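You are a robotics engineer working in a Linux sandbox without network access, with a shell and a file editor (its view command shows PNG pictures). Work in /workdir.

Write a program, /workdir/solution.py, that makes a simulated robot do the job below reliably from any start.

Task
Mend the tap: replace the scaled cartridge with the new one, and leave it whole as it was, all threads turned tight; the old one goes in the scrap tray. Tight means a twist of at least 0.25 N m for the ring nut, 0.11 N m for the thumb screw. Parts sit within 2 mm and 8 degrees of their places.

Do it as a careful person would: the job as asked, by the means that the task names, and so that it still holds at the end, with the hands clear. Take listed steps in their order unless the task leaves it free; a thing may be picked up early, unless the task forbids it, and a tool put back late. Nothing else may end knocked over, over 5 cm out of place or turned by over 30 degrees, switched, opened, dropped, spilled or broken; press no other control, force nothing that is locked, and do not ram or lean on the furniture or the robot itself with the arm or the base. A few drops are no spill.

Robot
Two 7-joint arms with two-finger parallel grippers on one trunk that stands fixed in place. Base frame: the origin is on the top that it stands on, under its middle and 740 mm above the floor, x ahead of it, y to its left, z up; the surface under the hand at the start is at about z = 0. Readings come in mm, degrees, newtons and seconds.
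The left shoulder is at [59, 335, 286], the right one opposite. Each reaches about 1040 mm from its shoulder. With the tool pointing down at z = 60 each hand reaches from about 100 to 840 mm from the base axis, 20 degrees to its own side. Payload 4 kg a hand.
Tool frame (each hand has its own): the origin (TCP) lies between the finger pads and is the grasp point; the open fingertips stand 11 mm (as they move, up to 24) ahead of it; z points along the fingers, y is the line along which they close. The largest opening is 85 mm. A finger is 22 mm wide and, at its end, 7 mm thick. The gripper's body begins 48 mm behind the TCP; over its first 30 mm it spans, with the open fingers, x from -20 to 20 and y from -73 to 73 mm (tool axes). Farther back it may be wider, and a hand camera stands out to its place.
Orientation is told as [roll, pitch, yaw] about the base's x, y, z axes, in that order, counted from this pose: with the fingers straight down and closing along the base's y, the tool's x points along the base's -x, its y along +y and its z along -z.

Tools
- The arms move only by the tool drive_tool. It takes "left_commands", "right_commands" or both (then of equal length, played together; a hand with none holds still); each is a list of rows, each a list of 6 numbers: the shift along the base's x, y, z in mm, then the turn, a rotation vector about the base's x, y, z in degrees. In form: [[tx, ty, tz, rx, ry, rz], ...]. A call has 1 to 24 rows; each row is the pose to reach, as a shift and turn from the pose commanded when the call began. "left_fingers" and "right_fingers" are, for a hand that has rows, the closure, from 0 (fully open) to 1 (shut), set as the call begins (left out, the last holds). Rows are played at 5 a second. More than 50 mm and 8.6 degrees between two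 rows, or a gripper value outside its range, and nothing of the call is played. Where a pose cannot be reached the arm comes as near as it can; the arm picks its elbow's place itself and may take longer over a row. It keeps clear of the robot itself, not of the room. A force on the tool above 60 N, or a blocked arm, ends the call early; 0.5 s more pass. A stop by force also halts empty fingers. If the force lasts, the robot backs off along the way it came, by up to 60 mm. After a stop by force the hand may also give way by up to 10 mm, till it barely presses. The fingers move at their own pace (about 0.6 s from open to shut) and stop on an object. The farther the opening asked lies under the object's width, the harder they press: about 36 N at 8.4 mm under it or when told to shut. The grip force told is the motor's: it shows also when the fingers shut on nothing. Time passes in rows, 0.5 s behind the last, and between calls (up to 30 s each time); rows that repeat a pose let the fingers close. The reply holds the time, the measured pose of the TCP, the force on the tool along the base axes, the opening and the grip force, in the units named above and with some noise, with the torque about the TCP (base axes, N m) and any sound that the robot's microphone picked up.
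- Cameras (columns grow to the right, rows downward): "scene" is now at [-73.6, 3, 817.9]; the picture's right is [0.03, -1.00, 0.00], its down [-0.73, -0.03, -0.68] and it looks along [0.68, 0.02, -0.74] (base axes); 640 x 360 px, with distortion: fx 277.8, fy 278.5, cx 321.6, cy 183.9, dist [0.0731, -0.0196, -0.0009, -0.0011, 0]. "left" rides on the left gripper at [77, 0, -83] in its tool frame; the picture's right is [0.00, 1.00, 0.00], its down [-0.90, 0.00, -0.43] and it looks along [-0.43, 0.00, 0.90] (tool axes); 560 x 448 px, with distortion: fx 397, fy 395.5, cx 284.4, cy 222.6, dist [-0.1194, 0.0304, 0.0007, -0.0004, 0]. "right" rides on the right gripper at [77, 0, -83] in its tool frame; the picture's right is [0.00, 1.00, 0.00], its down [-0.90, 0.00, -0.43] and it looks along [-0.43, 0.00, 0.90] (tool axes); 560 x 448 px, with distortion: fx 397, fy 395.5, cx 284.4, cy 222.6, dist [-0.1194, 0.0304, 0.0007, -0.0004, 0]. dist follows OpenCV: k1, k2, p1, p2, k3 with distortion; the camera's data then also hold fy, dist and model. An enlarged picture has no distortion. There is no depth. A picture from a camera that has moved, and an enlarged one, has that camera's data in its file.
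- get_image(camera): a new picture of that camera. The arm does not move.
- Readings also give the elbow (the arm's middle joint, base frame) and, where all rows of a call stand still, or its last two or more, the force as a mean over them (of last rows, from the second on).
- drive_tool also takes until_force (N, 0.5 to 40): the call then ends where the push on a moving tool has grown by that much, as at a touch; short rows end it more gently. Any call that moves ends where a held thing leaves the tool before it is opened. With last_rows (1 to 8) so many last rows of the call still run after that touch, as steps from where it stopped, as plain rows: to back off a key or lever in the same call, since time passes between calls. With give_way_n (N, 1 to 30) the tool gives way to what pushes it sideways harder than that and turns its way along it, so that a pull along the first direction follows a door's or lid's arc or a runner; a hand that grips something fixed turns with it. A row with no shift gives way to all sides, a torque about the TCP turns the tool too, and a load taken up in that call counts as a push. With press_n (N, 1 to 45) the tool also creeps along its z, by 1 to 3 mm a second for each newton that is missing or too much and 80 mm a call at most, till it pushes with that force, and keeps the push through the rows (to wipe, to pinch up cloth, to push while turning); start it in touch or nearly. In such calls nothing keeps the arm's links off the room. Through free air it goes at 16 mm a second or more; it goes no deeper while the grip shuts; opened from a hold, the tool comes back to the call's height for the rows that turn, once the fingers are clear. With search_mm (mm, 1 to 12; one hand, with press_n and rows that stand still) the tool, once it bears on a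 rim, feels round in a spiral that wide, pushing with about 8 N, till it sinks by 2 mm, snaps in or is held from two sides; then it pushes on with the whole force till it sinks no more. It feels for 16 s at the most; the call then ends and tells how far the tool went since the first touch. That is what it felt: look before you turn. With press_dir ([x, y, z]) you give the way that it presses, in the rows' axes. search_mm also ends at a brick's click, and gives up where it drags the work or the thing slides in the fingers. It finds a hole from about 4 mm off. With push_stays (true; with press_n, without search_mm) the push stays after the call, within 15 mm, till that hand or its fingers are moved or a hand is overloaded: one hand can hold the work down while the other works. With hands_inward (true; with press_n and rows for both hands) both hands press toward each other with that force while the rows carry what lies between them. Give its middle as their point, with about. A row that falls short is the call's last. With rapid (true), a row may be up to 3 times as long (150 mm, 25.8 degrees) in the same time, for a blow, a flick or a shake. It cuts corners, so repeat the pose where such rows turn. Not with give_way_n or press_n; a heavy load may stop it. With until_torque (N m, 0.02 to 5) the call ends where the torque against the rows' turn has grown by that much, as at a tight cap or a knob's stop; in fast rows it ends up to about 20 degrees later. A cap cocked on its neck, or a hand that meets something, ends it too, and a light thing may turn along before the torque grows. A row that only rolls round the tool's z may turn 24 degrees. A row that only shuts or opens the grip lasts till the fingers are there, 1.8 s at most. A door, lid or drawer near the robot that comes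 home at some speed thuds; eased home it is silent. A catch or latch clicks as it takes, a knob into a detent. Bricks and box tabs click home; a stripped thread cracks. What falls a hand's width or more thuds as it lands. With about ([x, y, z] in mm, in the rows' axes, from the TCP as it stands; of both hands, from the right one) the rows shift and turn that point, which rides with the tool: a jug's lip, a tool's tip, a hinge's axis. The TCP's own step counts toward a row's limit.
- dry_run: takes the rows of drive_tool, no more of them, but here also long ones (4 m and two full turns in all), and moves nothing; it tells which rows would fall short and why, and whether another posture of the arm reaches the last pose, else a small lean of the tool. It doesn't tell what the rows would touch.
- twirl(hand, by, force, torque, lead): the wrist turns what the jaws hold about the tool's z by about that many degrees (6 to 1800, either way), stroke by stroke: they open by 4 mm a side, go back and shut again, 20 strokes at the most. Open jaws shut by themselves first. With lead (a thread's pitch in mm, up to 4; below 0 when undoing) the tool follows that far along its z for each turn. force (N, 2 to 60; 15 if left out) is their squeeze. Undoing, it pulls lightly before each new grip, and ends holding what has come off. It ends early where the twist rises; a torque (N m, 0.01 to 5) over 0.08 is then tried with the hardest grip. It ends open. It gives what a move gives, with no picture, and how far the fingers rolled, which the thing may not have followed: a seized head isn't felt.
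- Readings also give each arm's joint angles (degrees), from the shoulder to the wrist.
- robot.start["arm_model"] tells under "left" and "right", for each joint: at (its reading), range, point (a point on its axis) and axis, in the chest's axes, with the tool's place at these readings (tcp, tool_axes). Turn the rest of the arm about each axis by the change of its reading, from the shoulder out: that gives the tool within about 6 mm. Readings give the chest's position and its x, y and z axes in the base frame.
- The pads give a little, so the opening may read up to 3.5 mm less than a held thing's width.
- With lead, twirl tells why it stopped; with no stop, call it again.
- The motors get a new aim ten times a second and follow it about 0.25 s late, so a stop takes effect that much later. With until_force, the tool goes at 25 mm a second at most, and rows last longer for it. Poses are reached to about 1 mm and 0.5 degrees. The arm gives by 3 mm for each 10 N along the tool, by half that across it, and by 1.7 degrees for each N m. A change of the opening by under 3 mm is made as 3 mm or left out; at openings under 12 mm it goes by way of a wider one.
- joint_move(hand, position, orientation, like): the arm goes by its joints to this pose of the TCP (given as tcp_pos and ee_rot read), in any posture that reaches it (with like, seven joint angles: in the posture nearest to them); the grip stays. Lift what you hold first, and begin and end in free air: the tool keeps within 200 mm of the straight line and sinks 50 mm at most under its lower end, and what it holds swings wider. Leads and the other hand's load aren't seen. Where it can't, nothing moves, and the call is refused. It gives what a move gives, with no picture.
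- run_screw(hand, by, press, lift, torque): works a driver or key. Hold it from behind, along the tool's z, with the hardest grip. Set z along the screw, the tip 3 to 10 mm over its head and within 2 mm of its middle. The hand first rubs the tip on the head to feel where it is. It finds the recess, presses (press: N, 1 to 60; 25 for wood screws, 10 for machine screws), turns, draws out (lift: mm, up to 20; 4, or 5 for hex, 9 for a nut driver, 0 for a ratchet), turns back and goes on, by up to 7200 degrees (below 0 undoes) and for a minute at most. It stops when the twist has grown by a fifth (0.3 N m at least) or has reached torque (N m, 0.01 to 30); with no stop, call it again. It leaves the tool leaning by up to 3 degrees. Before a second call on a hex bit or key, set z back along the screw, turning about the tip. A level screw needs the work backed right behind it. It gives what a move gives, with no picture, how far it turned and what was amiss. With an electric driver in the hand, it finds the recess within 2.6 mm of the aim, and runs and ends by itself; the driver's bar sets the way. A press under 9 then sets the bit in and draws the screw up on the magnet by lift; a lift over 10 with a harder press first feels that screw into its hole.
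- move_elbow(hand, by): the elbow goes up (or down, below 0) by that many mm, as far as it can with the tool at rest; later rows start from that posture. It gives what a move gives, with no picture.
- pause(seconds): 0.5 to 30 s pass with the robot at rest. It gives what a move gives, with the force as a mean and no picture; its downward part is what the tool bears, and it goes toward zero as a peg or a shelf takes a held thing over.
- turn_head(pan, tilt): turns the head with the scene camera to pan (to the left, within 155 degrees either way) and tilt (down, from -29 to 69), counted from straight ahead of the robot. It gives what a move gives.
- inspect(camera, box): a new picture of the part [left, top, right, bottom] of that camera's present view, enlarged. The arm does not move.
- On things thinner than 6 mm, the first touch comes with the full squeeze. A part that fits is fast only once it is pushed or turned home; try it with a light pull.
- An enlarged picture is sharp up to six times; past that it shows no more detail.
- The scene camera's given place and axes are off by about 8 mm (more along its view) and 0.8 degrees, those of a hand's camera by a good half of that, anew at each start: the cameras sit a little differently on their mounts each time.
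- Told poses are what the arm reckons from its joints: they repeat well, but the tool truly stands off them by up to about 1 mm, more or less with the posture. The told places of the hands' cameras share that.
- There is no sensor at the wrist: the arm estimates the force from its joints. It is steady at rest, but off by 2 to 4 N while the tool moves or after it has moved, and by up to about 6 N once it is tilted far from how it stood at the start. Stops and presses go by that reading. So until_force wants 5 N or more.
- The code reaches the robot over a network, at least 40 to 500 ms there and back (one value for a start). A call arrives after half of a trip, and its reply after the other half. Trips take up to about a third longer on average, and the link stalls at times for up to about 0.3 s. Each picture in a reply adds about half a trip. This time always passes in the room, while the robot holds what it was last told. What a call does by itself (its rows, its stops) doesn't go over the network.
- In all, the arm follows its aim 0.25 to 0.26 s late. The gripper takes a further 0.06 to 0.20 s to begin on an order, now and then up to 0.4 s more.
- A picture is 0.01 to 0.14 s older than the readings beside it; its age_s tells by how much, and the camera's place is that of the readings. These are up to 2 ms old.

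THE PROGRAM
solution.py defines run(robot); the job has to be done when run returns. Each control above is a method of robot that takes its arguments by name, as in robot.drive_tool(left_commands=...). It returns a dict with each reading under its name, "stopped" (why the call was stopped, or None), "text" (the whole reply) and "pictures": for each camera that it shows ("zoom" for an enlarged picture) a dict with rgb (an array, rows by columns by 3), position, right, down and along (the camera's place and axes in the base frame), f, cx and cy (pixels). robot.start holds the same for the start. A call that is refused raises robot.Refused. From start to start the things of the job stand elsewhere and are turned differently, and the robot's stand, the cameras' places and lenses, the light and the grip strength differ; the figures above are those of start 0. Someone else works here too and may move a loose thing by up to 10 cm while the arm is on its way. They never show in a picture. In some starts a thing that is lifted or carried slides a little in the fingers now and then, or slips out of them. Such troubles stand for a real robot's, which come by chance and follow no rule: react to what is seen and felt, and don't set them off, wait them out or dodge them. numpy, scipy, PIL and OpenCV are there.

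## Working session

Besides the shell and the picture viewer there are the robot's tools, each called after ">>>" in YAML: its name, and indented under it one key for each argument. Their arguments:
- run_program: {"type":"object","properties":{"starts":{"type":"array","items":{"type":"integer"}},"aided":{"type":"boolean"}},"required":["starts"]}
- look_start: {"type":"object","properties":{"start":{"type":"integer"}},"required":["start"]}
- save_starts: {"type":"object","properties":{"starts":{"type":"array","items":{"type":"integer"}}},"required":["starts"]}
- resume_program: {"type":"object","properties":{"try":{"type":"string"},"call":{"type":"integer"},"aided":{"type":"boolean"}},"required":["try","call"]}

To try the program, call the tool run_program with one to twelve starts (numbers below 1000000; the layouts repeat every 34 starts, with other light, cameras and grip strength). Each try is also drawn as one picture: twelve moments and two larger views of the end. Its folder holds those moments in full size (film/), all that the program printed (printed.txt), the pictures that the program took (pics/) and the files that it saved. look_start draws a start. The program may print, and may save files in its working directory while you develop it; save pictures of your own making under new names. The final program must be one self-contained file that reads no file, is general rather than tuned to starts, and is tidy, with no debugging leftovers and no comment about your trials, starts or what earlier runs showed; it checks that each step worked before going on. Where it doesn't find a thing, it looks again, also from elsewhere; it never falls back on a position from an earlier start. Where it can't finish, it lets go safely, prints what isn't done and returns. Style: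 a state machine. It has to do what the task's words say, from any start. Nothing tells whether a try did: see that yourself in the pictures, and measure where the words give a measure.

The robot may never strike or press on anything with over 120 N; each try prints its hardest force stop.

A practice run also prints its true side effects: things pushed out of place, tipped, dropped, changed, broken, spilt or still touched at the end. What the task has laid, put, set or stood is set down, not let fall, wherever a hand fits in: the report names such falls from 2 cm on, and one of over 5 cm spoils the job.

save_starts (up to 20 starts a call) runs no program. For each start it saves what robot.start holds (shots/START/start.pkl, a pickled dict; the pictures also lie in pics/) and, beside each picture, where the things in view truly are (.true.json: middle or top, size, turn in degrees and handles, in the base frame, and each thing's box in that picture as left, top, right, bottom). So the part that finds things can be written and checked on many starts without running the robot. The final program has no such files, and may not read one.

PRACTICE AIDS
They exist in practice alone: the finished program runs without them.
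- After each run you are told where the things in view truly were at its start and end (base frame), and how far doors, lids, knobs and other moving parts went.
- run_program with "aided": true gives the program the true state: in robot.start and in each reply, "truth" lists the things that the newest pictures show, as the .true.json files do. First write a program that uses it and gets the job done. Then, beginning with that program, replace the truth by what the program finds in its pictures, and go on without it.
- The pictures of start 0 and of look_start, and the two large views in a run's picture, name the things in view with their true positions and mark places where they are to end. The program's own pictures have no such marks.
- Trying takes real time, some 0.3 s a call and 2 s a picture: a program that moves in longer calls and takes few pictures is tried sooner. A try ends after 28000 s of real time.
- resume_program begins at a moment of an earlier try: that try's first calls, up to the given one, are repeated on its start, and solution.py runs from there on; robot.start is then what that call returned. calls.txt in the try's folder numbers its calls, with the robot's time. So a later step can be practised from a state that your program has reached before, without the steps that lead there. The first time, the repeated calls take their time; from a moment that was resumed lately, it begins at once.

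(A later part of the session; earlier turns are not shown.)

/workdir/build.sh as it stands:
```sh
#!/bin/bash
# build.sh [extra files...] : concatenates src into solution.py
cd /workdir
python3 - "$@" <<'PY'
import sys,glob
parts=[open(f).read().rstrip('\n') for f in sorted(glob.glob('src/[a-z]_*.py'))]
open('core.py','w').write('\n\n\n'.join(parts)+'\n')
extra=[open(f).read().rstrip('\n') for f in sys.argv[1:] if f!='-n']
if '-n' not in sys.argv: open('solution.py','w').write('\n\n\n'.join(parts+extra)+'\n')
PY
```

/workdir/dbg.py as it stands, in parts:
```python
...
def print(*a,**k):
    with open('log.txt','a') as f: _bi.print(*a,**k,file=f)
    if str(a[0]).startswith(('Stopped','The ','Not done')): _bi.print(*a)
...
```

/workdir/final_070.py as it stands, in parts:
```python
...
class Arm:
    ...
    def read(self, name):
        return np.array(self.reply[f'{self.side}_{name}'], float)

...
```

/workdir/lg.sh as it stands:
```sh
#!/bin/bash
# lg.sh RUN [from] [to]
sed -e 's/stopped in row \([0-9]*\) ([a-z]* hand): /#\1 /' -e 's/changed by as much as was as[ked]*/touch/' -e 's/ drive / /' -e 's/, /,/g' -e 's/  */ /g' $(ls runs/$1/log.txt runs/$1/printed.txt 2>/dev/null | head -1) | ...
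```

>>> run_program:
  starts: [109,100,112,113,114,115,116,117,118,119,120,121]
  aided: true

```text
start 109: the program ran to its end; ended at 809 s after 356 calls; force stops 0; side effects: none; picture: runs/078_start109/film.png
truly, at the start (base frame, mm): new cartridge middle [216.0, 239.0, 36.0], turned 178.0 degrees; mixer handle middle [347.0, 250.0, 162.0], turned -90.0 degrees; dome cover middle [380.0, 250.0, 131.0], turned -90.0 degrees; thumb screw middle [380.0, 250.0, 169.0], turned -90.0 degrees; scrap top [350.0, -40.0, 4.0], turned -90.0 degrees; scrap tray middle [350.0, -40.0, 15.0], turned -90.0 degrees; cartridge holder middle [350.0, 465.0, 9.0], turned -90.0 degrees; tap leaflet middle [694.0, 355.0, 133.0], turned -92.0 degrees
truly, at the end (base frame, mm): mixer handle middle [347.0, 249.0, 162.0], turned -89.0 degrees; dome cover middle [380.0, 250.0, 131.0], turned -90.0 degrees; thumb screw middle [380.0, 250.0, 169.0], turned -31.0 degrees; scaled cartridge middle [354.0, -41.0, 40.0], turned -131.0 degrees; scrap top [350.0, -40.0, 4.0], turned -90.0 degrees; cartridge holder middle [350.0, 465.0, 9.0], turned -90.0 degrees; tap leaflet middle [694.0, 355.0, 133.0], turned -92.0 degrees; scrap tray middle [350.0, -40.0, 15.0], turned -90.0 degrees
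The tap is mended.
detours: ['fetch the ring nut>fetch']

start 100: the program ran to its end; ended at 811 s after 345 calls; force stops 0; side effects: none; picture: runs/078_start100/film.png
truly, at the start (base frame, mm): new cartridge middle [395.0, -142.0, 36.0], turned -18.0 degrees; mixer handle middle [600.0, -3.0, 162.0], turned 0.0 degrees; dome cover middle [600.0, 30.0, 131.0], turned 0.0 degrees; thumb screw middle [600.0, 30.0, 169.0], turned 0.0 degrees; scrap top [890.0, 0.0, 4.0], turned 0.0 degrees; cartridge holder middle [385.0, 0.0, 9.0], turned 0.0 degrees; tap leaflet middle [723.0, 300.0, 133.0], turned 6.0 degrees
truly, at the end (base frame, mm): mixer handle middle [600.0, -4.0, 162.0], turned 0.0 degrees; dome cover middle [600.0, 30.0, 131.0], turned 1.0 degrees; thumb screw middle [600.0, 30.0, 169.0], turned 60.0 degrees; scaled cartridge middle [889.0, -8.0, 39.0], turned -10.0 degrees; scrap top [890.0, 0.0, 4.0], turned 0.0 degrees; cartridge holder middle [385.0, 0.0, 9.0], turned 0.0 degrees; tap leaflet middle [723.0, 300.0, 133.0], turned 6.0 degrees; scrap tray middle [890.0, 0.0, 15.0], turned 0.0 degrees
The tap is mended.
detours: []

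start 112: the program ran to its end; ended at 994 s after 411 calls; force stops 0; side effects: none; picture: runs/078_start112/film.png
truly, at the start (base frame, mm): new cartridge middle [470.0, -125.0, 36.0], turned -36.0 degrees; mixer handle middle [600.0, -3.0, 162.0], turned 0.0 degrees; dome cover middle [600.0, 30.0, 131.0], turned 0.0 degrees; thumb screw middle [600.0, 30.0, 169.0], turned 0.0 degrees; scrap top [890.0, 0.0, 4.0], turned 0.0 degrees; tap leaflet middle [486.0, 292.0, 133.0], turned -8.0 degrees; cartridge holder middle [385.0, 0.0, 9.0], turned 0.0 degrees
truly, at the end (base frame, mm): new cartridge middle [601.0, 30.0, 128.0], turned -1.0 degrees; mixer handle middle [600.0, -3.0, 162.0], turned -1.0 degrees; dome cover middle [600.0, 30.0, 131.0], turned 1.0 degrees; thumb screw middle [600.0, 30.0, 169.0], turned 6.0 degrees; scaled cartridge middle [886.0, -7.0, 39.0], turned -18.0 degrees; scrap top [890.0, 0.0, 4.0], turned 0.0 degrees; tap leaflet middle [486.0, 292.0, 133.0], turned -8.0 degrees; cartridge holder middle [385.0, 0.0, 9.0], turned 0.0 degrees; scrap tray middle [890.0, 0.0, 15.0], turned 0.0 degrees
The tap is mended.
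detours: ['tighten the ring nut>tighten', 'tighten the ring nut>tighten', 'tighten the ring nut>tighten']

start 113: the program ran to its end; ended at 897 s after 345 calls; force stops 0; side effects: none; picture: runs/078_start113/film.png
truly, at the start (base frame, mm): new cartridge middle [654.0, -54.0, 36.0], turned 31.0 degrees; mixer handle middle [600.0, -3.0, 162.0], turned 0.0 degrees; dome cover middle [600.0, 30.0, 131.0], turned 0.0 degrees; thumb screw middle [600.0, 30.0, 169.0], turned 0.0 degrees; scrap top [890.0, 0.0, 4.0], turned 0.0 degrees; cartridge holder middle [385.0, 0.0, 9.0], turned 0.0 degrees
truly, at the end (base frame, mm): mixer handle middle [599.0, -3.0, 162.0], turned -2.0 degrees; dome cover middle [600.0, 30.0, 131.0], turned -1.0 degrees; thumb screw middle [600.0, 30.0, 169.0], turned 46.0 degrees; scaled cartridge middle [887.0, 1.0, 40.0], turned -19.0 degrees; scrap top [890.0, 0.0, 4.0], turned 0.0 degrees; tap leaflet middle [609.0, 300.0, 133.0], turned -1.0 degrees; cartridge holder middle [385.0, 0.0, 9.0], turned 0.0 degrees; scrap tray middle [890.0, 0.0, 15.0], turned 0.0 degrees
The tap is mended.
detours: []

start 114: the program ran to its end; ended at 896 s after 370 calls; force stops 0; side effects: none; picture: runs/078_start114/film.png
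truly, at the start (base frame, mm): new cartridge middle [225.0, -174.0, 36.0], turned -175.0 degrees; mixer handle middle [500.0, -3.0, 162.0], turned 0.0 degrees; dome cover middle [500.0, 30.0, 131.0], turned 0.0 degrees; thumb screw middle [500.0, 30.0, 169.0], turned 0.0 degrees; scrap top [790.0, 0.0, 4.0], turned 0.0 degrees; tap leaflet middle [423.0, 288.0, 133.0], turned 6.0 degrees; cartridge holder middle [285.0, 0.0, 9.0], turned 0.0 degrees
truly, at the end (base frame, mm): mixer handle middle [499.0, -4.0, 162.0], turned -2.0 degrees; dome cover middle [500.0, 30.0, 131.0], turned -4.0 degrees; thumb screw middle [500.0, 30.0, 169.0], turned 64.0 degrees; scaled cartridge middle [786.0, -8.0, 39.0], turned -20.0 degrees; scrap top [790.0, 0.0, 4.0], turned 0.0 degrees; tap leaflet middle [423.0, 288.0, 133.0], turned 6.0 degrees; cartridge holder middle [285.0, 0.0, 9.0], turned 0.0 degrees; scrap tray middle [790.0, 0.0, 15.0], turned 0.0 degrees
The tap is mended.
detours: ['tighten the ring nut>tighten']

start 115: the program ran to its end; ended at 883 s after 343 calls; force stops 0; side effects: none; picture: runs/078_start115/film.png
truly, at the start (base frame, mm): new cartridge middle [640.0, -96.0, 36.0], turned 33.0 degrees; mixer handle middle [600.0, -3.0, 162.0], turned 0.0 degrees; dome cover middle [600.0, 30.0, 131.0], turned 0.0 degrees; thumb screw middle [600.0, 30.0, 169.0], turned 0.0 degrees; scrap top [890.0, 0.0, 4.0], turned 0.0 degrees; cartridge holder middle [385.0, 0.0, 9.0], turned 0.0 degrees
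truly, at the end (base frame, mm): new cartridge middle [600.0, 30.0, 128.0], turned -1.0 degrees; mixer handle middle [600.0, -3.0, 162.0], turned -1.0 degrees; dome cover middle [600.0, 30.0, 131.0], turned -3.0 degrees; thumb screw middle [600.0, 30.0, 169.0], turned 29.0 degrees; scaled cartridge middle [887.0, -7.0, 39.0], turned -10.0 degrees; scrap top [890.0, 0.0, 4.0], turned 0.0 degrees; tap leaflet middle [696.0, 304.0, 133.0], turned -14.0 degrees; cartridge holder middle [385.0, 0.0, 9.0], turned 0.0 degrees; scrap tray middle [890.0, 0.0, 15.0], turned 0.0 degrees
The tap is mended.
detours: []

start 116: the program ran to its end; ended at 860 s after 356 calls; force stops 0; side effects: none; picture: runs/078_start116/film.png
truly, at the start (base frame, mm): new cartridge middle [417.0, -83.0, 36.0], turned 120.0 degrees; mixer handle middle [600.0, -3.0, 162.0], turned 0.0 degrees; dome cover middle [600.0, 30.0, 131.0], turned 0.0 degrees; thumb screw middle [600.0, 30.0, 169.0], turned 0.0 degrees; scrap top [890.0, 0.0, 4.0], turned 0.0 degrees; tap leaflet middle [631.0, 305.0, 133.0], turned 9.0 degrees; cartridge holder middle [385.0, 0.0, 9.0], turned 0.0 degrees
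truly, at the end (base frame, mm): new cartridge middle [600.0, 30.0, 128.0], turned -180.0 degrees; mixer handle middle [600.0, -4.0, 162.0], turned 1.0 degrees; dome cover middle [600.0, 30.0, 131.0], turned 0.0 degrees; thumb screw middle [600.0, 30.0, 169.0], turned 24.0 degrees; scaled cartridge middle [887.0, 1.0, 40.0], turned -10.0 degrees; scrap top [890.0, 0.0, 4.0], turned 0.0 degrees; tap leaflet middle [631.0, 305.0, 133.0], turned 9.0 degrees; cartridge holder middle [385.0, 0.0, 9.0], turned 0.0 degrees; scrap tray middle [890.0, 0.0, 15.0], turned 0.0 degrees
The tap is mended.
detours: ['fetch the ring nut>fetch']

start 117: the program ran to its end; ended at 839 s after 356 calls; force stops 0; side effects: none; picture: runs/078_start117/film.png
truly, at the start (base frame, mm): new cartridge middle [432.0, -105.0, 36.0], turned 4.0 degrees; mixer handle middle [347.0, -250.0, 162.0], turned -90.0 degrees; dome cover middle [380.0, -250.0, 131.0], turned -90.0 degrees; thumb screw middle [380.0, -250.0, 169.0], turned -90.0 degrees; scrap top [350.0, -540.0, 4.0], turned -90.0 degrees; scrap tray middle [350.0, -540.0, 15.0], turned -90.0 degrees; cartridge holder middle [350.0, -35.0, 9.0], turned -90.0 degrees
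truly, at the end (base frame, mm): new cartridge middle [380.0, -250.0, 128.0], turned -90.0 degrees; mixer handle middle [347.0, -250.0, 162.0], turned -89.0 degrees; dome cover middle [380.0, -250.0, 131.0], turned -90.0 degrees; thumb screw middle [380.0, -250.0, 169.0], turned -90.0 degrees; scaled cartridge middle [359.0, -547.0, 39.0], turned -141.0 degrees; scrap top [350.0, -540.0, 4.0], turned -90.0 degrees; tap leaflet middle [658.0, -278.0, 133.0], turned -103.0 degrees; cartridge holder middle [350.0, -35.0, 9.0], turned -90.0 degrees; scrap tray middle [350.0, -540.0, 15.0], turned -90.0 degrees
The tap is mended.
detours: []

start 118: the program ran to its end; ended at 854 s after 344 calls; force stops 0; side effects: none; picture: runs/078_start118/film.png
truly, at the start (base frame, mm): new cartridge middle [401.0, -128.0, 36.0], turned -120.0 degrees; mixer handle middle [600.0, -3.0, 162.0], turned 0.0 degrees; dome cover middle [600.0, 30.0, 131.0], turned 0.0 degrees; thumb screw middle [600.0, 30.0, 169.0], turned 0.0 degrees; scrap top [890.0, 0.0, 4.0], turned 0.0 degrees; cartridge holder middle [385.0, 0.0, 9.0], turned 0.0 degrees
truly, at the end (base frame, mm): new cartridge middle [600.0, 30.0, 128.0], turned 180.0 degrees; mixer handle middle [600.0, -3.0, 162.0], turned 0.0 degrees; dome cover middle [600.0, 30.0, 131.0], turned 0.0 degrees; thumb screw middle [600.0, 30.0, 169.0], turned 30.0 degrees; scaled cartridge middle [887.0, 0.0, 40.0], turned -11.0 degrees; scrap top [890.0, 0.0, 4.0], turned 0.0 degrees; tap leaflet middle [679.0, 269.0, 133.0], turned 0.0 degrees; cartridge holder middle [385.0, 0.0, 9.0], turned 0.0 degrees; scrap tray middle [890.0, 0.0, 15.0], turned 0.0 degrees
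The tap is mended.
detours: []

start 119: the program ran to its end; ended at 888 s after 367 calls; force stops 0; side effects: none; picture: runs/078_start119/film.png
truly, at the start (base frame, mm): new cartridge middle [449.0, -90.0, 36.0], turned -147.0 degrees; mixer handle middle [600.0, -3.0, 162.0], turned 0.0 degrees; dome cover middle [600.0, 30.0, 131.0], turned 0.0 degrees; thumb screw middle [600.0, 30.0, 169.0], turned 0.0 degrees; scrap top [890.0, 0.0, 4.0], turned 0.0 degrees; tap leaflet middle [638.0, 325.0, 133.0], turned 7.0 degrees; cartridge holder middle [385.0, 0.0, 9.0], turned 0.0 degrees
truly, at the end (base frame, mm): new cartridge middle [600.0, 30.0, 128.0], turned 180.0 degrees; mixer handle middle [600.0, -4.0, 162.0], turned 0.0 degrees; dome cover middle [600.0, 30.0, 131.0], turned -1.0 degrees; thumb screw middle [600.0, 30.0, 169.0], turned 85.0 degrees; scaled cartridge middle [888.0, 1.0, 40.0], turned -10.0 degrees; scrap top [890.0, 0.0, 4.0], turned 0.0 degrees; cartridge holder middle [385.0, 0.0, 9.0], turned 0.0 degrees; tap leaflet middle [638.0, 325.0, 133.0], turned 7.0 degrees; scrap tray middle [890.0, 0.0, 15.0], turned 0.0 degrees
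The tap is mended.
detours: ['tighten the ring nut>tighten']

start 120: the program ran to its end; ended at 842 s after 346 calls; force stops 0; side effects: none; picture: runs/078_start120/film.png
truly, at the start (base frame, mm): new cartridge middle [451.0, -117.0, 36.0], turned -164.0 degrees; mixer handle middle [600.0, -3.0, 162.0], turned 0.0 degrees; dome cover middle [600.0, 30.0, 131.0], turned 0.0 degrees; thumb screw middle [600.0, 30.0, 169.0], turned 0.0 degrees; scrap top [890.0, 0.0, 4.0], turned 0.0 degrees; cartridge holder middle [385.0, 0.0, 9.0], turned 0.0 degrees
truly, at the end (base frame, mm): new cartridge middle [601.0, 30.0, 128.0], turned -180.0 degrees; mixer handle middle [600.0, -4.0, 162.0], turned 0.0 degrees; dome cover middle [600.0, 30.0, 131.0], turned 0.0 degrees; thumb screw middle [600.0, 30.0, 169.0], turned 8.0 degrees; scaled cartridge middle [890.0, 9.0, 39.0], turned -19.0 degrees; scrap top [890.0, 0.0, 4.0], turned 0.0 degrees; tap leaflet middle [723.0, 267.0, 133.0], turned 5.0 degrees; cartridge holder middle [385.0, 0.0, 9.0], turned 0.0 degrees; scrap tray middle [890.0, 0.0, 15.0], turned 0.0 degrees
The tap is mended.
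detours: []

start 121: the program ran to its end; ended at 848 s after 356 calls; force stops 0; side effects: none; picture: runs/078_start121/film.png
truly, at the start (base frame, mm): new cartridge middle [472.0, 55.0, 36.0], turned -29.0 degrees; mixer handle middle [600.0, -3.0, 162.0], turned 0.0 degrees; dome cover middle [600.0, 30.0, 131.0], turned 0.0 degrees; thumb screw middle [600.0, 30.0, 169.0], turned 0.0 degrees; scrap top [890.0, 0.0, 4.0], turned 0.0 degrees; cartridge holder middle [385.0, 0.0, 9.0], turned 0.0 degrees
truly, at the end (base frame, mm): new cartridge middle [600.0, 30.0, 128.0], turned 0.0 degrees; mixer handle middle [600.0, -4.0, 162.0], turned 0.0 degrees; dome cover middle [600.0, 30.0, 131.0], turned -3.0 degrees; thumb screw middle [600.0, 30.0, 169.0], turned 54.0 degrees; scaled cartridge middle [887.0, 1.0, 40.0], turned -19.0 degrees; scrap top [890.0, 0.0, 4.0], turned 0.0 degrees; tap leaflet middle [633.0, 311.0, 133.0], turned -7.0 degrees; cartridge holder middle [385.0, 0.0, 9.0], turned 0.0 degrees; scrap tray middle [890.0, 0.0, 15.0], turned 0.0 degrees
The tap is mended.
detours: ['fetch the dome cover>fetch']
```

```bash
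cd /workdir && ./build.sh && cmp solution.py final_070.py && echo same; ./lg.sh 078_start112 "== put on the ring nut" "== fetch the dome" | cut -c1-170; echo; ./lg.sh 078_start119 "== put on the ring nut" "== fetch the dome" | cut -c1-170
```

```text
same
== put on the ring nut c194 t410 j[30.0,29.0,4.0,122.0,-4.0,29.0,6.0]
 held [0.46,-0.04,27.78] [-120.3,-0.6,-179.9] => [600.7,30.8,208.0] y-90.0 t0.7 [0.84,0.84] true [601.0,30.0,217.0] y162.0 t0
 [423] p[599.7,30.3,151.6] r[0.0,-0.5,-149.8] F[-1.5,0.1,-1.3] w43.9 #13 touch 
== tighten the ring nut c201 t425 j[35.0,55.0,5.0,48.0,-4.0,78.0,-1.0]
 [431] p[599.7,29.8,166.0] r[0.0,-0.1,-149.8] F[0.6,-1.4,0.5] w28.3 #11 touch 
 [432] p[599.6,29.7,166.0] r[0.0,-0.1,-149.8] F[0.8,-1.5,0.1] w28.3 #4 touch 
 [433] 8 p[599.6,29.8,165.9] r[0.0,0.1,-149.8] F[-2.2,-3.5,8.7] w28.3 
 feel ring nut (8,) 4.44
 [541] p[600.1,30.4,161.6] r[-0.1,0.1,135.1] F[-0.3,-1.6,0.1] w28.3 #11 touch 
 [542] 8 p[600.3,30.6,161.5] r[-0.1,0.1,135.1] F[-2.3,-2.9,8.6] w29.3 
 feel ring nut (4,) 0.04
== tighten the ring nut c240 t543 j[35.0,54.0,4.0,47.0,-3.0,79.0,-77.0]
 [549] p[599.9,30.2,161.6] r[0.0,0.1,135.1] F[-0.3,-1.5,0.6] w28.3 #12 touch 
 [550] 8 p[600.2,30.5,161.5] r[-0.1,0.1,135.1] F[-2.5,-3.0,9.1] w28.8 
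 feel ring nut (8,) 0.04
 [604] p[600.1,30.4,161.3] r[0.1,0.0,136.4] F[-0.5,0.7,0.8] w28.3 #11 touch 
 [605] 8 p[600.4,30.6,161.2] r[0.0,0.0,136.4] F[-2.5,-1.0,8.4] w28.8 
 feel ring nut (4,) -0.26
== tighten the ring nut c262 t606 j[35.0,54.0,5.0,47.0,-4.0,80.0,-75.0]
 [611] p[600.3,30.1,161.7] r[0.1,0.0,136.4] F[-0.5,-0.7,-0.2] w28.3 #11 touch 
 [613] 8 p[600.6,30.4,161.6] r[0.0,0.0,136.4] F[-2.6,-2.0,9.0] w28.8 
 feel ring nut (8,) 0.14
 [658] p[599.8,30.2,161.4] r[0.1,0.1,135.0] F[1.2,-0.8,-0.5] w28.3 #11 touch 
 [660] 8 p[600.1,30.5,161.3] r[0.0,0.1,135.1] F[-1.2,-2.4,8.2] w28.8 
 feel ring nut (4,) -0.16
== tighten the ring nut c284 t661 j[34.0,54.0,2.0,47.0,-2.0,79.0,-78.0]
 [666] p[600.3,30.2,161.4] r[0.1,0.1,135.1] F[-0.7,-2.5,0.4] w28.3 #11 touch 
 [667] 8 p[600.2,30.2,161.3] r[-0.1,0.2,135.0] F[-0.2,-3.2,7.7] w28.8 
 feel ring nut (8,) -0.16
 [709] twirl p[600.0,29.9,142.4] r[0.0,0.2,-106.2] F[1.1,-2.7,-0.4] w64.8 the twist at the wrist rose to the torque asked for 
 [716] p[600.2,30.6,161.7] r[0.1,-0.2,-106.2] F[-0.3,-2.0,-0.7] w28.1 #11 touch 
 [718] 8 p[600.4,30.5,161.6] r[0.1,-0.1,-106.1] F[-1.9,-3.6,7.9] w28.1 
 feel ring nut (4,) 0.14

== put on the ring nut c192 t413 j[20.0,29.0,-5.0,121.0,4.0,30.0,-8.0]
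 held [-0.12,0.04,25.35] [-110.0,-0.2,179.8] => [600.2,29.7,210.7] y-75.0 t0.3 [0.85,0.84] true [600.0,30.0,220.0] y179.0 t0
 [426] p[600.5,29.5,149.0] r[0.0,0.0,-145.0] F[0.8,-1.1,0.5] w43.1 #12 touch 
== tighten the ring nut c199 t428 j[31.0,55.0,-8.0,48.0,7.0,77.0,-2.0]
 [433] p[600.7,28.9,166.1] r[0.0,-0.2,-145.0] F[0.3,-0.7,1.5] w28.8 #10 touch 
 [434] p[600.6,29.0,166.1] r[0.0,-0.2,-145.0] F[0.4,-0.3,1.1] w28.8 #4 touch 
 [436] 8 p[600.5,29.0,166.1] r[0.1,0.0,-145.0] F[-1.7,-1.8,7.5] w28.8 
 feel ring nut (8,) 4.44
 [546] p[600.6,29.4,162.0] r[-0.1,0.0,133.6] F[0.1,1.0,1.8] w28.5 #11 touch 
 [547] 8 p[600.7,29.5,161.9] r[-0.1,0.0,133.6] F[-1.3,0.3,7.6] w28.5 
 feel ring nut (4,) 0.24
== tighten the ring nut c238 t548 j[34.0,54.0,3.0,47.0,-2.0,80.0,-79.0]
 [553] p[600.8,29.5,161.9] r[-0.1,0.0,133.6] F[0.7,-0.3,1.6] w28.5 #11 touch 
 [555] 8 p[600.9,29.7,161.8] r[-0.1,0.0,133.6] F[-0.4,-1.1,7.3] w28.5 
 feel ring nut (8,) 0.14
 [597] twirl p[600.8,30.3,142.6] r[0.1,0.2,-106.0] F[0.4,0.1,0.5] w64.8 the twist at the wrist rose to the torque asked for 
 [604] p[600.6,29.5,161.9] r[0.1,0.2,-106.0] F[0.5,-0.2,2.3] w27.6 #11 touch 
 [606] 8 p[600.7,29.6,161.9] r[0.1,0.2,-105.9] F[-1.1,-1.2,8.1] w27.9 
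 feel ring nut (4,) 0.24
```

```bash
cd /workdir && grep -n twirl runs/078_start112/calls.txt; for r in runs/078* runs/070* runs/068* runs/057*; do echo -n "$(basename $r | cut -c1-3,10-):$(grep -c twirl $r/calls.txt) "; done; echo; cat > solution.py <<'E'
def run(robot):
    r=robot.start
    print(r['text'][:160].replace('\n',' | '), r['stopped'], r['right_torque'])
    for i in range(5):
        o=robot.twirl(hand='right',by=120,force=36,lead=0,torque=.35)
        print(o['clock'],o['stopped'],o['right_ee_rot'],o['right_torque'],[l for l in o['text'].split('\n') if 'roll' in l or 'twi' in l])
E
```

```text
234:234 533.6 s twirl
256:256 596.7 s twirl
278:278 651.7 s twirl
300:300 709.4 s twirl
398:398 979.5 s twirl
078100:2 078109:2 078112:5 078113:2 078114:3 078115:2 078116:2 078117:2 078118:2 078119:3 078120:2 078121:2 070100:2 070101:2 070102:2 070103:0 070104:2 070105:3 070106:2 070107:2 070108:2 070109:2 070110:2 070111:2 06824:2 06825:2 06828:1 06840:2 06846:2 06854:2 06855:2 06861:2 06863:2 06864:2 06867:2 06894:2 05758:3 05759:2 05762:2 05765:3 05766:2 05769:2 05770:2 05773:2 05780:3 05783:2 05795:2 05797:2 
```

>>> resume_program:
  try: "078_start112"
  call: 233
  aided: true

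```text
start 112: the program ran to its end; ended at 585 s after 5 calls; force stops 0; side effects: none; picture: runs/079_start112/film.png
truly, at the start (base frame, mm): new cartridge middle [470.0, -125.0, 36.0], turned -36.0 degrees; mixer handle middle [600.0, -3.0, 162.0], turned 0.0 degrees; dome cover middle [600.0, 30.0, 131.0], turned 0.0 degrees; thumb screw middle [600.0, 30.0, 169.0], turned 0.0 degrees; scrap top [890.0, 0.0, 4.0], turned 0.0 degrees; tap leaflet middle [486.0, 292.0, 133.0], turned -8.0 degrees; cartridge holder middle [385.0, 0.0, 9.0], turned 0.0 degrees
truly, at the end (base frame, mm): new cartridge middle [601.0, 30.0, 129.0], turned 0.0 degrees; mixer handle middle [644.0, -179.0, 13.0], turned -29.0 degrees; ring nut middle [600.0, 30.0, 129.0], turned 158.0 degrees; dome cover middle [510.0, -225.0, 15.0], turned 0.0 degrees; thumb screw middle [660.0, -150.0, 20.0], turned 49.0 degrees; scrap top [890.0, 0.0, 4.0], turned 0.0 degrees; cartridge holder middle [385.0, 0.0, 9.0], turned 0.0 degrees; tap leaflet middle [486.0, 292.0, 133.0], turned -8.0 degrees; scrap tray middle [890.0, 0.0, 15.0], turned 0.0 degrees
clock: 516.9 | left_tcp_pos: [299.7, 330.2, 419.7] | left_ee_rot: [0.0, 0.1, 0.0] | left_wrist_force: [-0.3, -1.9, 0.8] | left_torque: [0.16, -0.07, -0.06] | left_grip_wi None [0.13, -0.05, -0.06]
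530.6 the twist at the wrist rose to the torque asked for [-0.1, 0.1, -125.1] [0.04, -0.17, -0.05] ['fingers rolled: 15.0', 'stopped: the twist at the wrist rose to the torque asked for']
547.9 None [-0.2, -0.2, 115.3] [0.48, 0.21, -0.01] ['fingers rolled: 120.0']
560.2 the twist at the wrist rose to the torque asked for [0.0, -0.2, 113.8] [-0.01, 0.14, 0.02] ['fingers rolled: 1.0', 'stopped: the twist at the wrist rose to the torque asked for']
572.5 the twist at the wrist rose to the torque asked for [0.2, -0.2, 111.7] [0.13, -0.06, -0.07] ['fingers rolled: 1.0', 'stopped: the twist at the wrist rose to the torque asked for']
585.0 the twist at the wrist rose to the torque asked for [0.0, -0.2, 106.2] [0.11, -0.04, -0.01] ['fingers rolled: 2.0', 'stopped: the twist at the wrist rose to the torque asked for']
```

```bash
cd /workdir && ./build.sh && cmp solution.py final_070.py && echo same && python3 - <<'E'
import ast,re,collections
s=open('solution.py').read(); t=ast.parse(s)
defs=set()
for n in ast.walk(t):
    if isinstance(n,(ast.FunctionDef,ast.ClassDef)): defs.add(n.name)
for n in t.body:
    if isinstance(n,ast.Assign):
        for x in ast.walk(n.targets[0]):
            if isinstance(x,ast.Name): defs.add(x.id)
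    if isinstance(n,(ast.Import,ast.ImportFrom)):
        for a in n.names: defs.add(a.asname or a.name)
w=collections.Counter(re.findall(r'\w+',s))
print('used once:',[d for d in defs if w[d]<2 and not d.startswith('__')])
E
grep -n -i "#.*\b\(start\|trial\|try\|runs\?\|debug\|todo\)\b\|\"\"\".*\b\(trial\|earlier\|debug\)\b" solution.py
```

```text
same
used once: []
1588:        # The arm gives under the pull, so the aim has to run well ahead of a part that sits tight.
```

>>> run_program:
  starts: [122,123,124,125,126,127,128,129,130,131,132,133]

```text
start 122: the program ran to its end; ended at 842 s after 351 calls; force stops 0; side effects: none; picture: runs/080_start122/film.png
truly, at the start (base frame, mm): new cartridge middle [442.0, 457.0, 36.0], turned -17.0 degrees; mixer handle middle [347.0, 250.0, 162.0], turned -90.0 degrees; dome cover middle [380.0, 250.0, 131.0], turned -90.0 degrees; thumb screw middle [380.0, 250.0, 169.0], turned -90.0 degrees; scrap top [350.0, -40.0, 4.0], turned -90.0 degrees; scrap tray middle [350.0, -40.0, 15.0], turned -90.0 degrees; cartridge holder middle [350.0, 465.0, 9.0], turned -90.0 degrees
truly, at the end (base frame, mm): mixer handle middle [347.0, 250.0, 162.0], turned -91.0 degrees; dome cover middle [380.0, 250.0, 131.0], turned -89.0 degrees; thumb screw middle [380.0, 250.0, 169.0], turned -111.0 degrees; scaled cartridge middle [361.0, -46.0, 39.0], turned -131.0 degrees; scrap top [350.0, -40.0, 4.0], turned -90.0 degrees; tap leaflet middle [620.0, 359.0, 133.0], turned -86.0 degrees; cartridge holder middle [350.0, 465.0, 9.0], turned -90.0 degrees; scrap tray middle [350.0, -40.0, 15.0], turned -90.0 degrees
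The tap is mended.

start 123: the program ran to its end; ended at 886 s after 342 calls; force stops 0; side effects: none; picture: runs/080_start123/film.png
truly, at the start (base frame, mm): new cartridge middle [274.0, 129.0, 36.0], turned 67.0 degrees; mixer handle middle [500.0, -3.0, 162.0], turned 0.0 degrees; dome cover middle [500.0, 30.0, 131.0], turned 0.0 degrees; thumb screw middle [500.0, 30.0, 169.0], turned 0.0 degrees; scrap top [790.0, 0.0, 4.0], turned 0.0 degrees; tap leaflet middle [390.0, 310.0, 133.0], turned -6.0 degrees
truly, at the end (base frame, mm): new cartridge middle [501.0, 30.0, 128.0], turned 0.0 degrees; mixer handle middle [500.0, -3.0, 162.0], turned 0.0 degrees; dome cover middle [500.0, 30.0, 131.0], turned -1.0 degrees; thumb screw middle [500.0, 30.0, 169.0], turned 43.0 degrees; scaled cartridge middle [790.0, 3.0, 40.0], turned -20.0 degrees; scrap top [790.0, 0.0, 4.0], turned 0.0 degrees; cartridge holder middle [285.0, 0.0, 9.0], turned 0.0 degrees; tap leaflet middle [390.0, 310.0, 133.0], turned -6.0 degrees; scrap tray middle [790.0, 0.0, 15.0], turned 0.0 degrees
The tap is mended.

start 124: the program ran to its end; ended at 907 s after 341 calls; force stops 0; side effects: none; picture: runs/080_start124/film.png
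truly, at the start (base frame, mm): new cartridge middle [447.0, 83.0, 36.0], turned 157.0 degrees; mixer handle middle [600.0, -3.0, 162.0], turned 0.0 degrees; dome cover middle [600.0, 30.0, 131.0], turned 0.0 degrees; thumb screw middle [600.0, 30.0, 169.0], turned 0.0 degrees; scrap top [890.0, 0.0, 4.0], turned 0.0 degrees; tap leaflet middle [503.0, 287.0, 133.0], turned 3.0 degrees; cartridge holder middle [385.0, 0.0, 9.0], turned 0.0 degrees
truly, at the end (base frame, mm): new cartridge middle [600.0, 30.0, 128.0], turned 179.0 degrees; mixer handle middle [600.0, -3.0, 162.0], turned -1.0 degrees; dome cover middle [600.0, 30.0, 131.0], turned 5.0 degrees; thumb screw middle [600.0, 30.0, 169.0], turned 43.0 degrees; scaled cartridge middle [888.0, 2.0, 40.0], turned -11.0 degrees; scrap top [890.0, 0.0, 4.0], turned 0.0 degrees; tap leaflet middle [503.0, 287.0, 133.0], turned 3.0 degrees; cartridge holder middle [385.0, 0.0, 9.0], turned 0.0 degrees; scrap tray middle [890.0, 0.0, 15.0], turned 0.0 degrees
The tap is mended.

start 125: the program ran to its end; ended at 797 s after 344 calls; force stops 0; side effects: none; picture: runs/080_start125/film.png
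truly, at the start (base frame, mm): new cartridge middle [422.0, 108.0, 36.0], turned 132.0 degrees; mixer handle middle [600.0, -3.0, 162.0], turned 0.0 degrees; dome cover middle [600.0, 30.0, 131.0], turned 0.0 degrees; thumb screw middle [600.0, 30.0, 169.0], turned 0.0 degrees; scrap top [890.0, 0.0, 4.0], turned 0.0 degrees; tap leaflet middle [510.0, 340.0, 133.0], turned -1.0 degrees; cartridge holder middle [385.0, 0.0, 9.0], turned 0.0 degrees
truly, at the end (base frame, mm): new cartridge middle [600.0, 30.0, 128.0], turned 178.0 degrees; mixer handle middle [599.0, -3.0, 162.0], turned -2.0 degrees; dome cover middle [600.0, 30.0, 131.0], turned 1.0 degrees; thumb screw middle [600.0, 30.0, 169.0], turned 44.0 degrees; scaled cartridge middle [892.0, 8.0, 39.0], turned -17.0 degrees; scrap top [890.0, 0.0, 4.0], turned 0.0 degrees; cartridge holder middle [385.0, 0.0, 9.0], turned 0.0 degrees; tap leaflet middle [510.0, 340.0, 133.0], turned -1.0 degrees; scrap tray middle [890.0, 0.0, 15.0], turned 0.0 degrees
The tap is mended.

start 126: the program ran to its end; ended at 797 s after 339 calls; force stops 0; side effects: none; picture: runs/080_start126/film.png
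truly, at the start (base frame, mm): new cartridge middle [338.0, -148.0, 36.0], turned -144.0 degrees; mixer handle middle [600.0, -3.0, 162.0], turned 0.0 degrees; dome cover middle [600.0, 30.0, 131.0], turned 0.0 degrees; thumb screw middle [600.0, 30.0, 169.0], turned 0.0 degrees; scrap top [890.0, 0.0, 4.0], turned 0.0 degrees; cartridge holder middle [385.0, 0.0, 9.0], turned 0.0 degrees; tap leaflet middle [689.0, 323.0, 133.0], turned -7.0 degrees
truly, at the end (base frame, mm): mixer handle middle [600.0, -3.0, 162.0], turned -1.0 degrees; dome cover middle [600.0, 30.0, 131.0], turned 1.0 degrees; thumb screw middle [600.0, 30.0, 169.0], turned 6.0 degrees; scaled cartridge middle [888.0, -1.0, 40.0], turned -10.0 degrees; scrap top [890.0, 0.0, 4.0], turned 0.0 degrees; cartridge holder middle [385.0, 0.0, 9.0], turned 0.0 degrees; tap leaflet middle [689.0, 323.0, 133.0], turned -7.0 degrees; scrap tray middle [890.0, 0.0, 15.0], turned 0.0 degrees
The tap is mended.

start 127: the program ran to its end; ended at 1146 s after 468 calls; force stops 0; side effects: none; picture: runs/080_start127/film.png
truly, at the start (base frame, mm): new cartridge middle [526.0, -65.0, 36.0], turned 138.0 degrees; mixer handle middle [600.0, -3.0, 162.0], turned 0.0 degrees; dome cover middle [600.0, 30.0, 131.0], turned 0.0 degrees; thumb screw middle [600.0, 30.0, 169.0], turned 0.0 degrees; scrap top [890.0, 0.0, 4.0], turned 0.0 degrees; cartridge holder middle [385.0, 0.0, 9.0], turned 0.0 degrees
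truly, at the end (base frame, mm): new cartridge middle [601.0, 30.0, 128.0], turned 179.0 degrees; mixer handle middle [599.0, -3.0, 162.0], turned -2.0 degrees; dome cover middle [600.0, 30.0, 131.0], turned -1.0 degrees; thumb screw middle [600.0, 30.0, 169.0], turned 152.0 degrees; scaled cartridge middle [887.0, -7.0, 39.0], turned -10.0 degrees; scrap top [890.0, 0.0, 4.0], turned 0.0 degrees; cartridge holder middle [385.0, 0.0, 9.0], turned 0.0 degrees; tap leaflet middle [669.0, 323.0, 133.0], turned -10.0 degrees; scrap tray middle [890.0, 0.0, 15.0], turned 0.0 degrees
The tap is mended.

start 128: the program ran to its end; ended at 798 s after 352 calls; force stops 0; side effects: none; picture: runs/080_start128/film.png
truly, at the start (base frame, mm): new cartridge middle [274.0, -213.0, 36.0], turned 90.0 degrees; mixer handle middle [347.0, -250.0, 162.0], turned -90.0 degrees; dome cover middle [380.0, -250.0, 131.0], turned -90.0 degrees; thumb screw middle [380.0, -250.0, 169.0], turned -90.0 degrees; scrap top [350.0, -540.0, 4.0], turned -90.0 degrees; tap leaflet middle [626.0, -156.0, 133.0], turned -80.0 degrees; cartridge holder middle [350.0, -35.0, 9.0], turned -90.0 degrees; scrap tray middle [350.0, -540.0, 15.0], turned -90.0 degrees
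truly, at the end (base frame, mm): mixer handle middle [347.0, -250.0, 162.0], turned -89.0 degrees; dome cover middle [380.0, -250.0, 131.0], turned -90.0 degrees; thumb screw middle [380.0, -250.0, 169.0], turned -27.0 degrees; scaled cartridge middle [354.0, -541.0, 40.0], turned -140.0 degrees; scrap top [350.0, -540.0, 4.0], turned -90.0 degrees; tap leaflet middle [626.0, -156.0, 133.0], turned -80.0 degrees; cartridge holder middle [350.0, -35.0, 9.0], turned -90.0 degrees; scrap tray middle [350.0, -540.0, 15.0], turned -90.0 degrees
The tap is mended.

start 129: the program ran to its end; ended at 803 s after 347 calls; force stops 0; side effects: none; picture: runs/080_start129/film.png
truly, at the start (base frame, mm): new cartridge middle [242.0, 250.0, 36.0], turned -176.0 degrees; mixer handle middle [347.0, 250.0, 162.0], turned -90.0 degrees; dome cover middle [380.0, 250.0, 131.0], turned -90.0 degrees; thumb screw middle [380.0, 250.0, 169.0], turned -90.0 degrees; scrap top [350.0, -40.0, 4.0], turned -90.0 degrees; scrap tray middle [350.0, -40.0, 15.0], turned -90.0 degrees; cartridge holder middle [350.0, 465.0, 9.0], turned -90.0 degrees; tap leaflet middle [687.0, 166.0, 133.0], turned -93.0 degrees
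truly, at the end (base frame, mm): new cartridge middle [380.0, 250.0, 128.0], turned -91.0 degrees; mixer handle middle [347.0, 250.0, 162.0], turned -91.0 degrees; dome cover middle [380.0, 250.0, 131.0], turned -91.0 degrees; thumb screw middle [380.0, 250.0, 169.0], turned -31.0 degrees; scaled cartridge middle [354.0, -41.0, 40.0], turned -131.0 degrees; scrap top [350.0, -40.0, 4.0], turned -90.0 degrees; cartridge holder middle [350.0, 465.0, 9.0], turned -90.0 degrees; tap leaflet middle [687.0, 166.0, 133.0], turned -93.0 degrees; scrap tray middle [350.0, -40.0, 15.0], turned -90.0 degrees
The tap is mended.

start 130: the program ran to its end; ended at 912 s after 398 calls; force stops 0; side effects: none; picture: runs/080_start130/film.png
truly, at the start (base frame, mm): new cartridge middle [490.0, 2.0, 36.0], turned 13.0 degrees; mixer handle middle [600.0, -3.0, 162.0], turned 0.0 degrees; dome cover middle [600.0, 30.0, 131.0], turned 0.0 degrees; thumb screw middle [600.0, 30.0, 169.0], turned 0.0 degrees; scrap top [890.0, 0.0, 4.0], turned 0.0 degrees; tap leaflet middle [506.0, 272.0, 133.0], turned 2.0 degrees; cartridge holder middle [385.0, 0.0, 9.0], turned 0.0 degrees
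truly, at the end (base frame, mm): new cartridge middle [601.0, 30.0, 128.0], turned -1.0 degrees; mixer handle middle [600.0, -3.0, 162.0], turned -1.0 degrees; dome cover middle [600.0, 30.0, 131.0], turned 5.0 degrees; thumb screw middle [600.0, 30.0, 169.0], turned 16.0 degrees; scaled cartridge middle [892.0, 9.0, 39.0], turned -21.0 degrees; scrap top [890.0, 0.0, 4.0], turned 0.0 degrees; tap leaflet middle [506.0, 272.0, 133.0], turned 2.0 degrees; cartridge holder middle [385.0, 0.0, 9.0], turned 0.0 degrees; scrap tray middle [890.0, 0.0, 15.0], turned 0.0 degrees
The tap is mended.

start 131: the program ran to its end; ended at 786 s after 345 calls; force stops 0; side effects: none; picture: runs/080_start131/film.png
truly, at the start (base frame, mm): new cartridge middle [395.0, -118.0, 36.0], turned -2.0 degrees; mixer handle middle [347.0, -250.0, 162.0], turned -90.0 degrees; dome cover middle [380.0, -250.0, 131.0], turned -90.0 degrees; thumb screw middle [380.0, -250.0, 169.0], turned -90.0 degrees; scrap top [350.0, -540.0, 4.0], turned -90.0 degrees; scrap tray middle [350.0, -540.0, 15.0], turned -90.0 degrees; cartridge holder middle [350.0, -35.0, 9.0], turned -90.0 degrees
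truly, at the end (base frame, mm): new cartridge middle [380.0, -250.0, 128.0], turned -90.0 degrees; mixer handle middle [347.0, -248.0, 162.0], turned -93.0 degrees; dome cover middle [380.0, -250.0, 131.0], turned -91.0 degrees; thumb screw middle [380.0, -250.0, 169.0], turned -85.0 degrees; scaled cartridge middle [345.0, -532.0, 39.0], turned -140.0 degrees; scrap top [350.0, -540.0, 4.0], turned -90.0 degrees; tap leaflet middle [632.0, -250.0, 133.0], turned -95.0 degrees; cartridge holder middle [350.0, -35.0, 9.0], turned -90.0 degrees; scrap tray middle [350.0, -540.0, 15.0], turned -90.0 degrees
The tap is mended.

start 132: the program ran to its end; ended at 785 s after 340 calls; force stops 0; side effects: none; picture: runs/080_start132/film.png
truly, at the start (base frame, mm): new cartridge middle [467.0, 318.0, 36.0], turned -10.0 degrees; mixer handle middle [347.0, 250.0, 162.0], turned -90.0 degrees; dome cover middle [380.0, 250.0, 131.0], turned -90.0 degrees; thumb screw middle [380.0, 250.0, 169.0], turned -90.0 degrees; scrap top [350.0, -40.0, 4.0], turned -90.0 degrees; cartridge holder middle [350.0, 465.0, 9.0], turned -90.0 degrees; scrap tray middle [350.0, -40.0, 15.0], turned -90.0 degrees; tap leaflet middle [672.0, 224.0, 133.0], turned -82.0 degrees
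truly, at the end (base frame, mm): mixer handle middle [347.0, 250.0, 162.0], turned -91.0 degrees; dome cover middle [380.0, 250.0, 131.0], turned -88.0 degrees; thumb screw middle [380.0, 250.0, 169.0], turned -52.0 degrees; scaled cartridge middle [354.0, -38.0, 40.0], turned -131.0 degrees; scrap top [350.0, -40.0, 4.0], turned -90.0 degrees; cartridge holder middle [350.0, 465.0, 9.0], turned -90.0 degrees; tap leaflet middle [672.0, 224.0, 133.0], turned -82.0 degrees; scrap tray middle [350.0, -40.0, 15.0], turned -90.0 degrees
The tap is mended.

start 133: the program ran to its end; ended at 938 s after 343 calls; force stops 0; side effects: none; picture: runs/080_start133/film.png
truly, at the start (base frame, mm): new cartridge middle [466.0, 65.0, 36.0], turned 111.0 degrees; mixer handle middle [600.0, -3.0, 162.0], turned 0.0 degrees; dome cover middle [600.0, 30.0, 131.0], turned 0.0 degrees; thumb screw middle [600.0, 30.0, 169.0], turned 0.0 degrees; scrap top [890.0, 0.0, 4.0], turned 0.0 degrees; tap leaflet middle [500.0, 310.0, 133.0], turned -11.0 degrees; cartridge holder middle [385.0, 0.0, 9.0], turned 0.0 degrees
truly, at the end (base frame, mm): new cartridge middle [600.0, 30.0, 128.0], turned 180.0 degrees; mixer handle middle [600.0, -3.0, 162.0], turned -1.0 degrees; dome cover middle [600.0, 30.0, 131.0], turned 0.0 degrees; thumb screw middle [600.0, 30.0, 169.0], turned 8.0 degrees; scaled cartridge middle [889.0, 1.0, 40.0], turned -20.0 degrees; scrap top [890.0, 0.0, 4.0], turned 0.0 degrees; cartridge holder middle [385.0, 0.0, 9.0], turned 0.0 degrees; tap leaflet middle [500.0, 310.0, 133.0], turned -11.0 degrees; scrap tray middle [890.0, 0.0, 15.0], turned 0.0 degrees
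The tap is mended.
```

```bash
cd /workdir && for r in runs/070* runs/080*; do echo -n "${r#*start}:$(ls $r/pics/*.png | wc -l)/$(grep -c twirl $r/calls.txt) "; done; echo; cat > sheet.py <<'E'
import cv2,glob,numpy as np,os,sys
rows=[]
for spec in sys.argv[1:]:
    run,a,b=spec.split(':'); fs=sorted(glob.glob(f'runs/{run}/pics/*.png'))[int(a):int(b)]
    ims=[]
    for f in fs:
        im=cv2.resize(cv2.imread(f),(150,120)); cv2.putText(im,run[-3:]+':'+os.path.basename(f)[:3],(2,12),0,.45,(0,255,255),1); ims.append(im)
    while len(ims)%12: ims.append(np.zeros((120,150,3),np.uint8))
    rows+=[np.hstack(ims[i:i+12]) for i in range(0,len(ims),12)]
cv2.imwrite('v.png',np.vstack(rows))
E
python3 sheet.py 080_start127:15:100 080_start130:15:100
```

```text
100:62/2 101:54/2 102:54/2 103:72/0 104:54/2 105:54/3 106:54/2 107:54/2 108:58/2 109:54/2 110:59/2 111:72/2 122:56/2 123:54/2 124:54/2 125:54/2 126:54/2 127:100/2 128:54/2 129:54/2 130:65/2 131:54/2 132:54/2 133:54/2 
```

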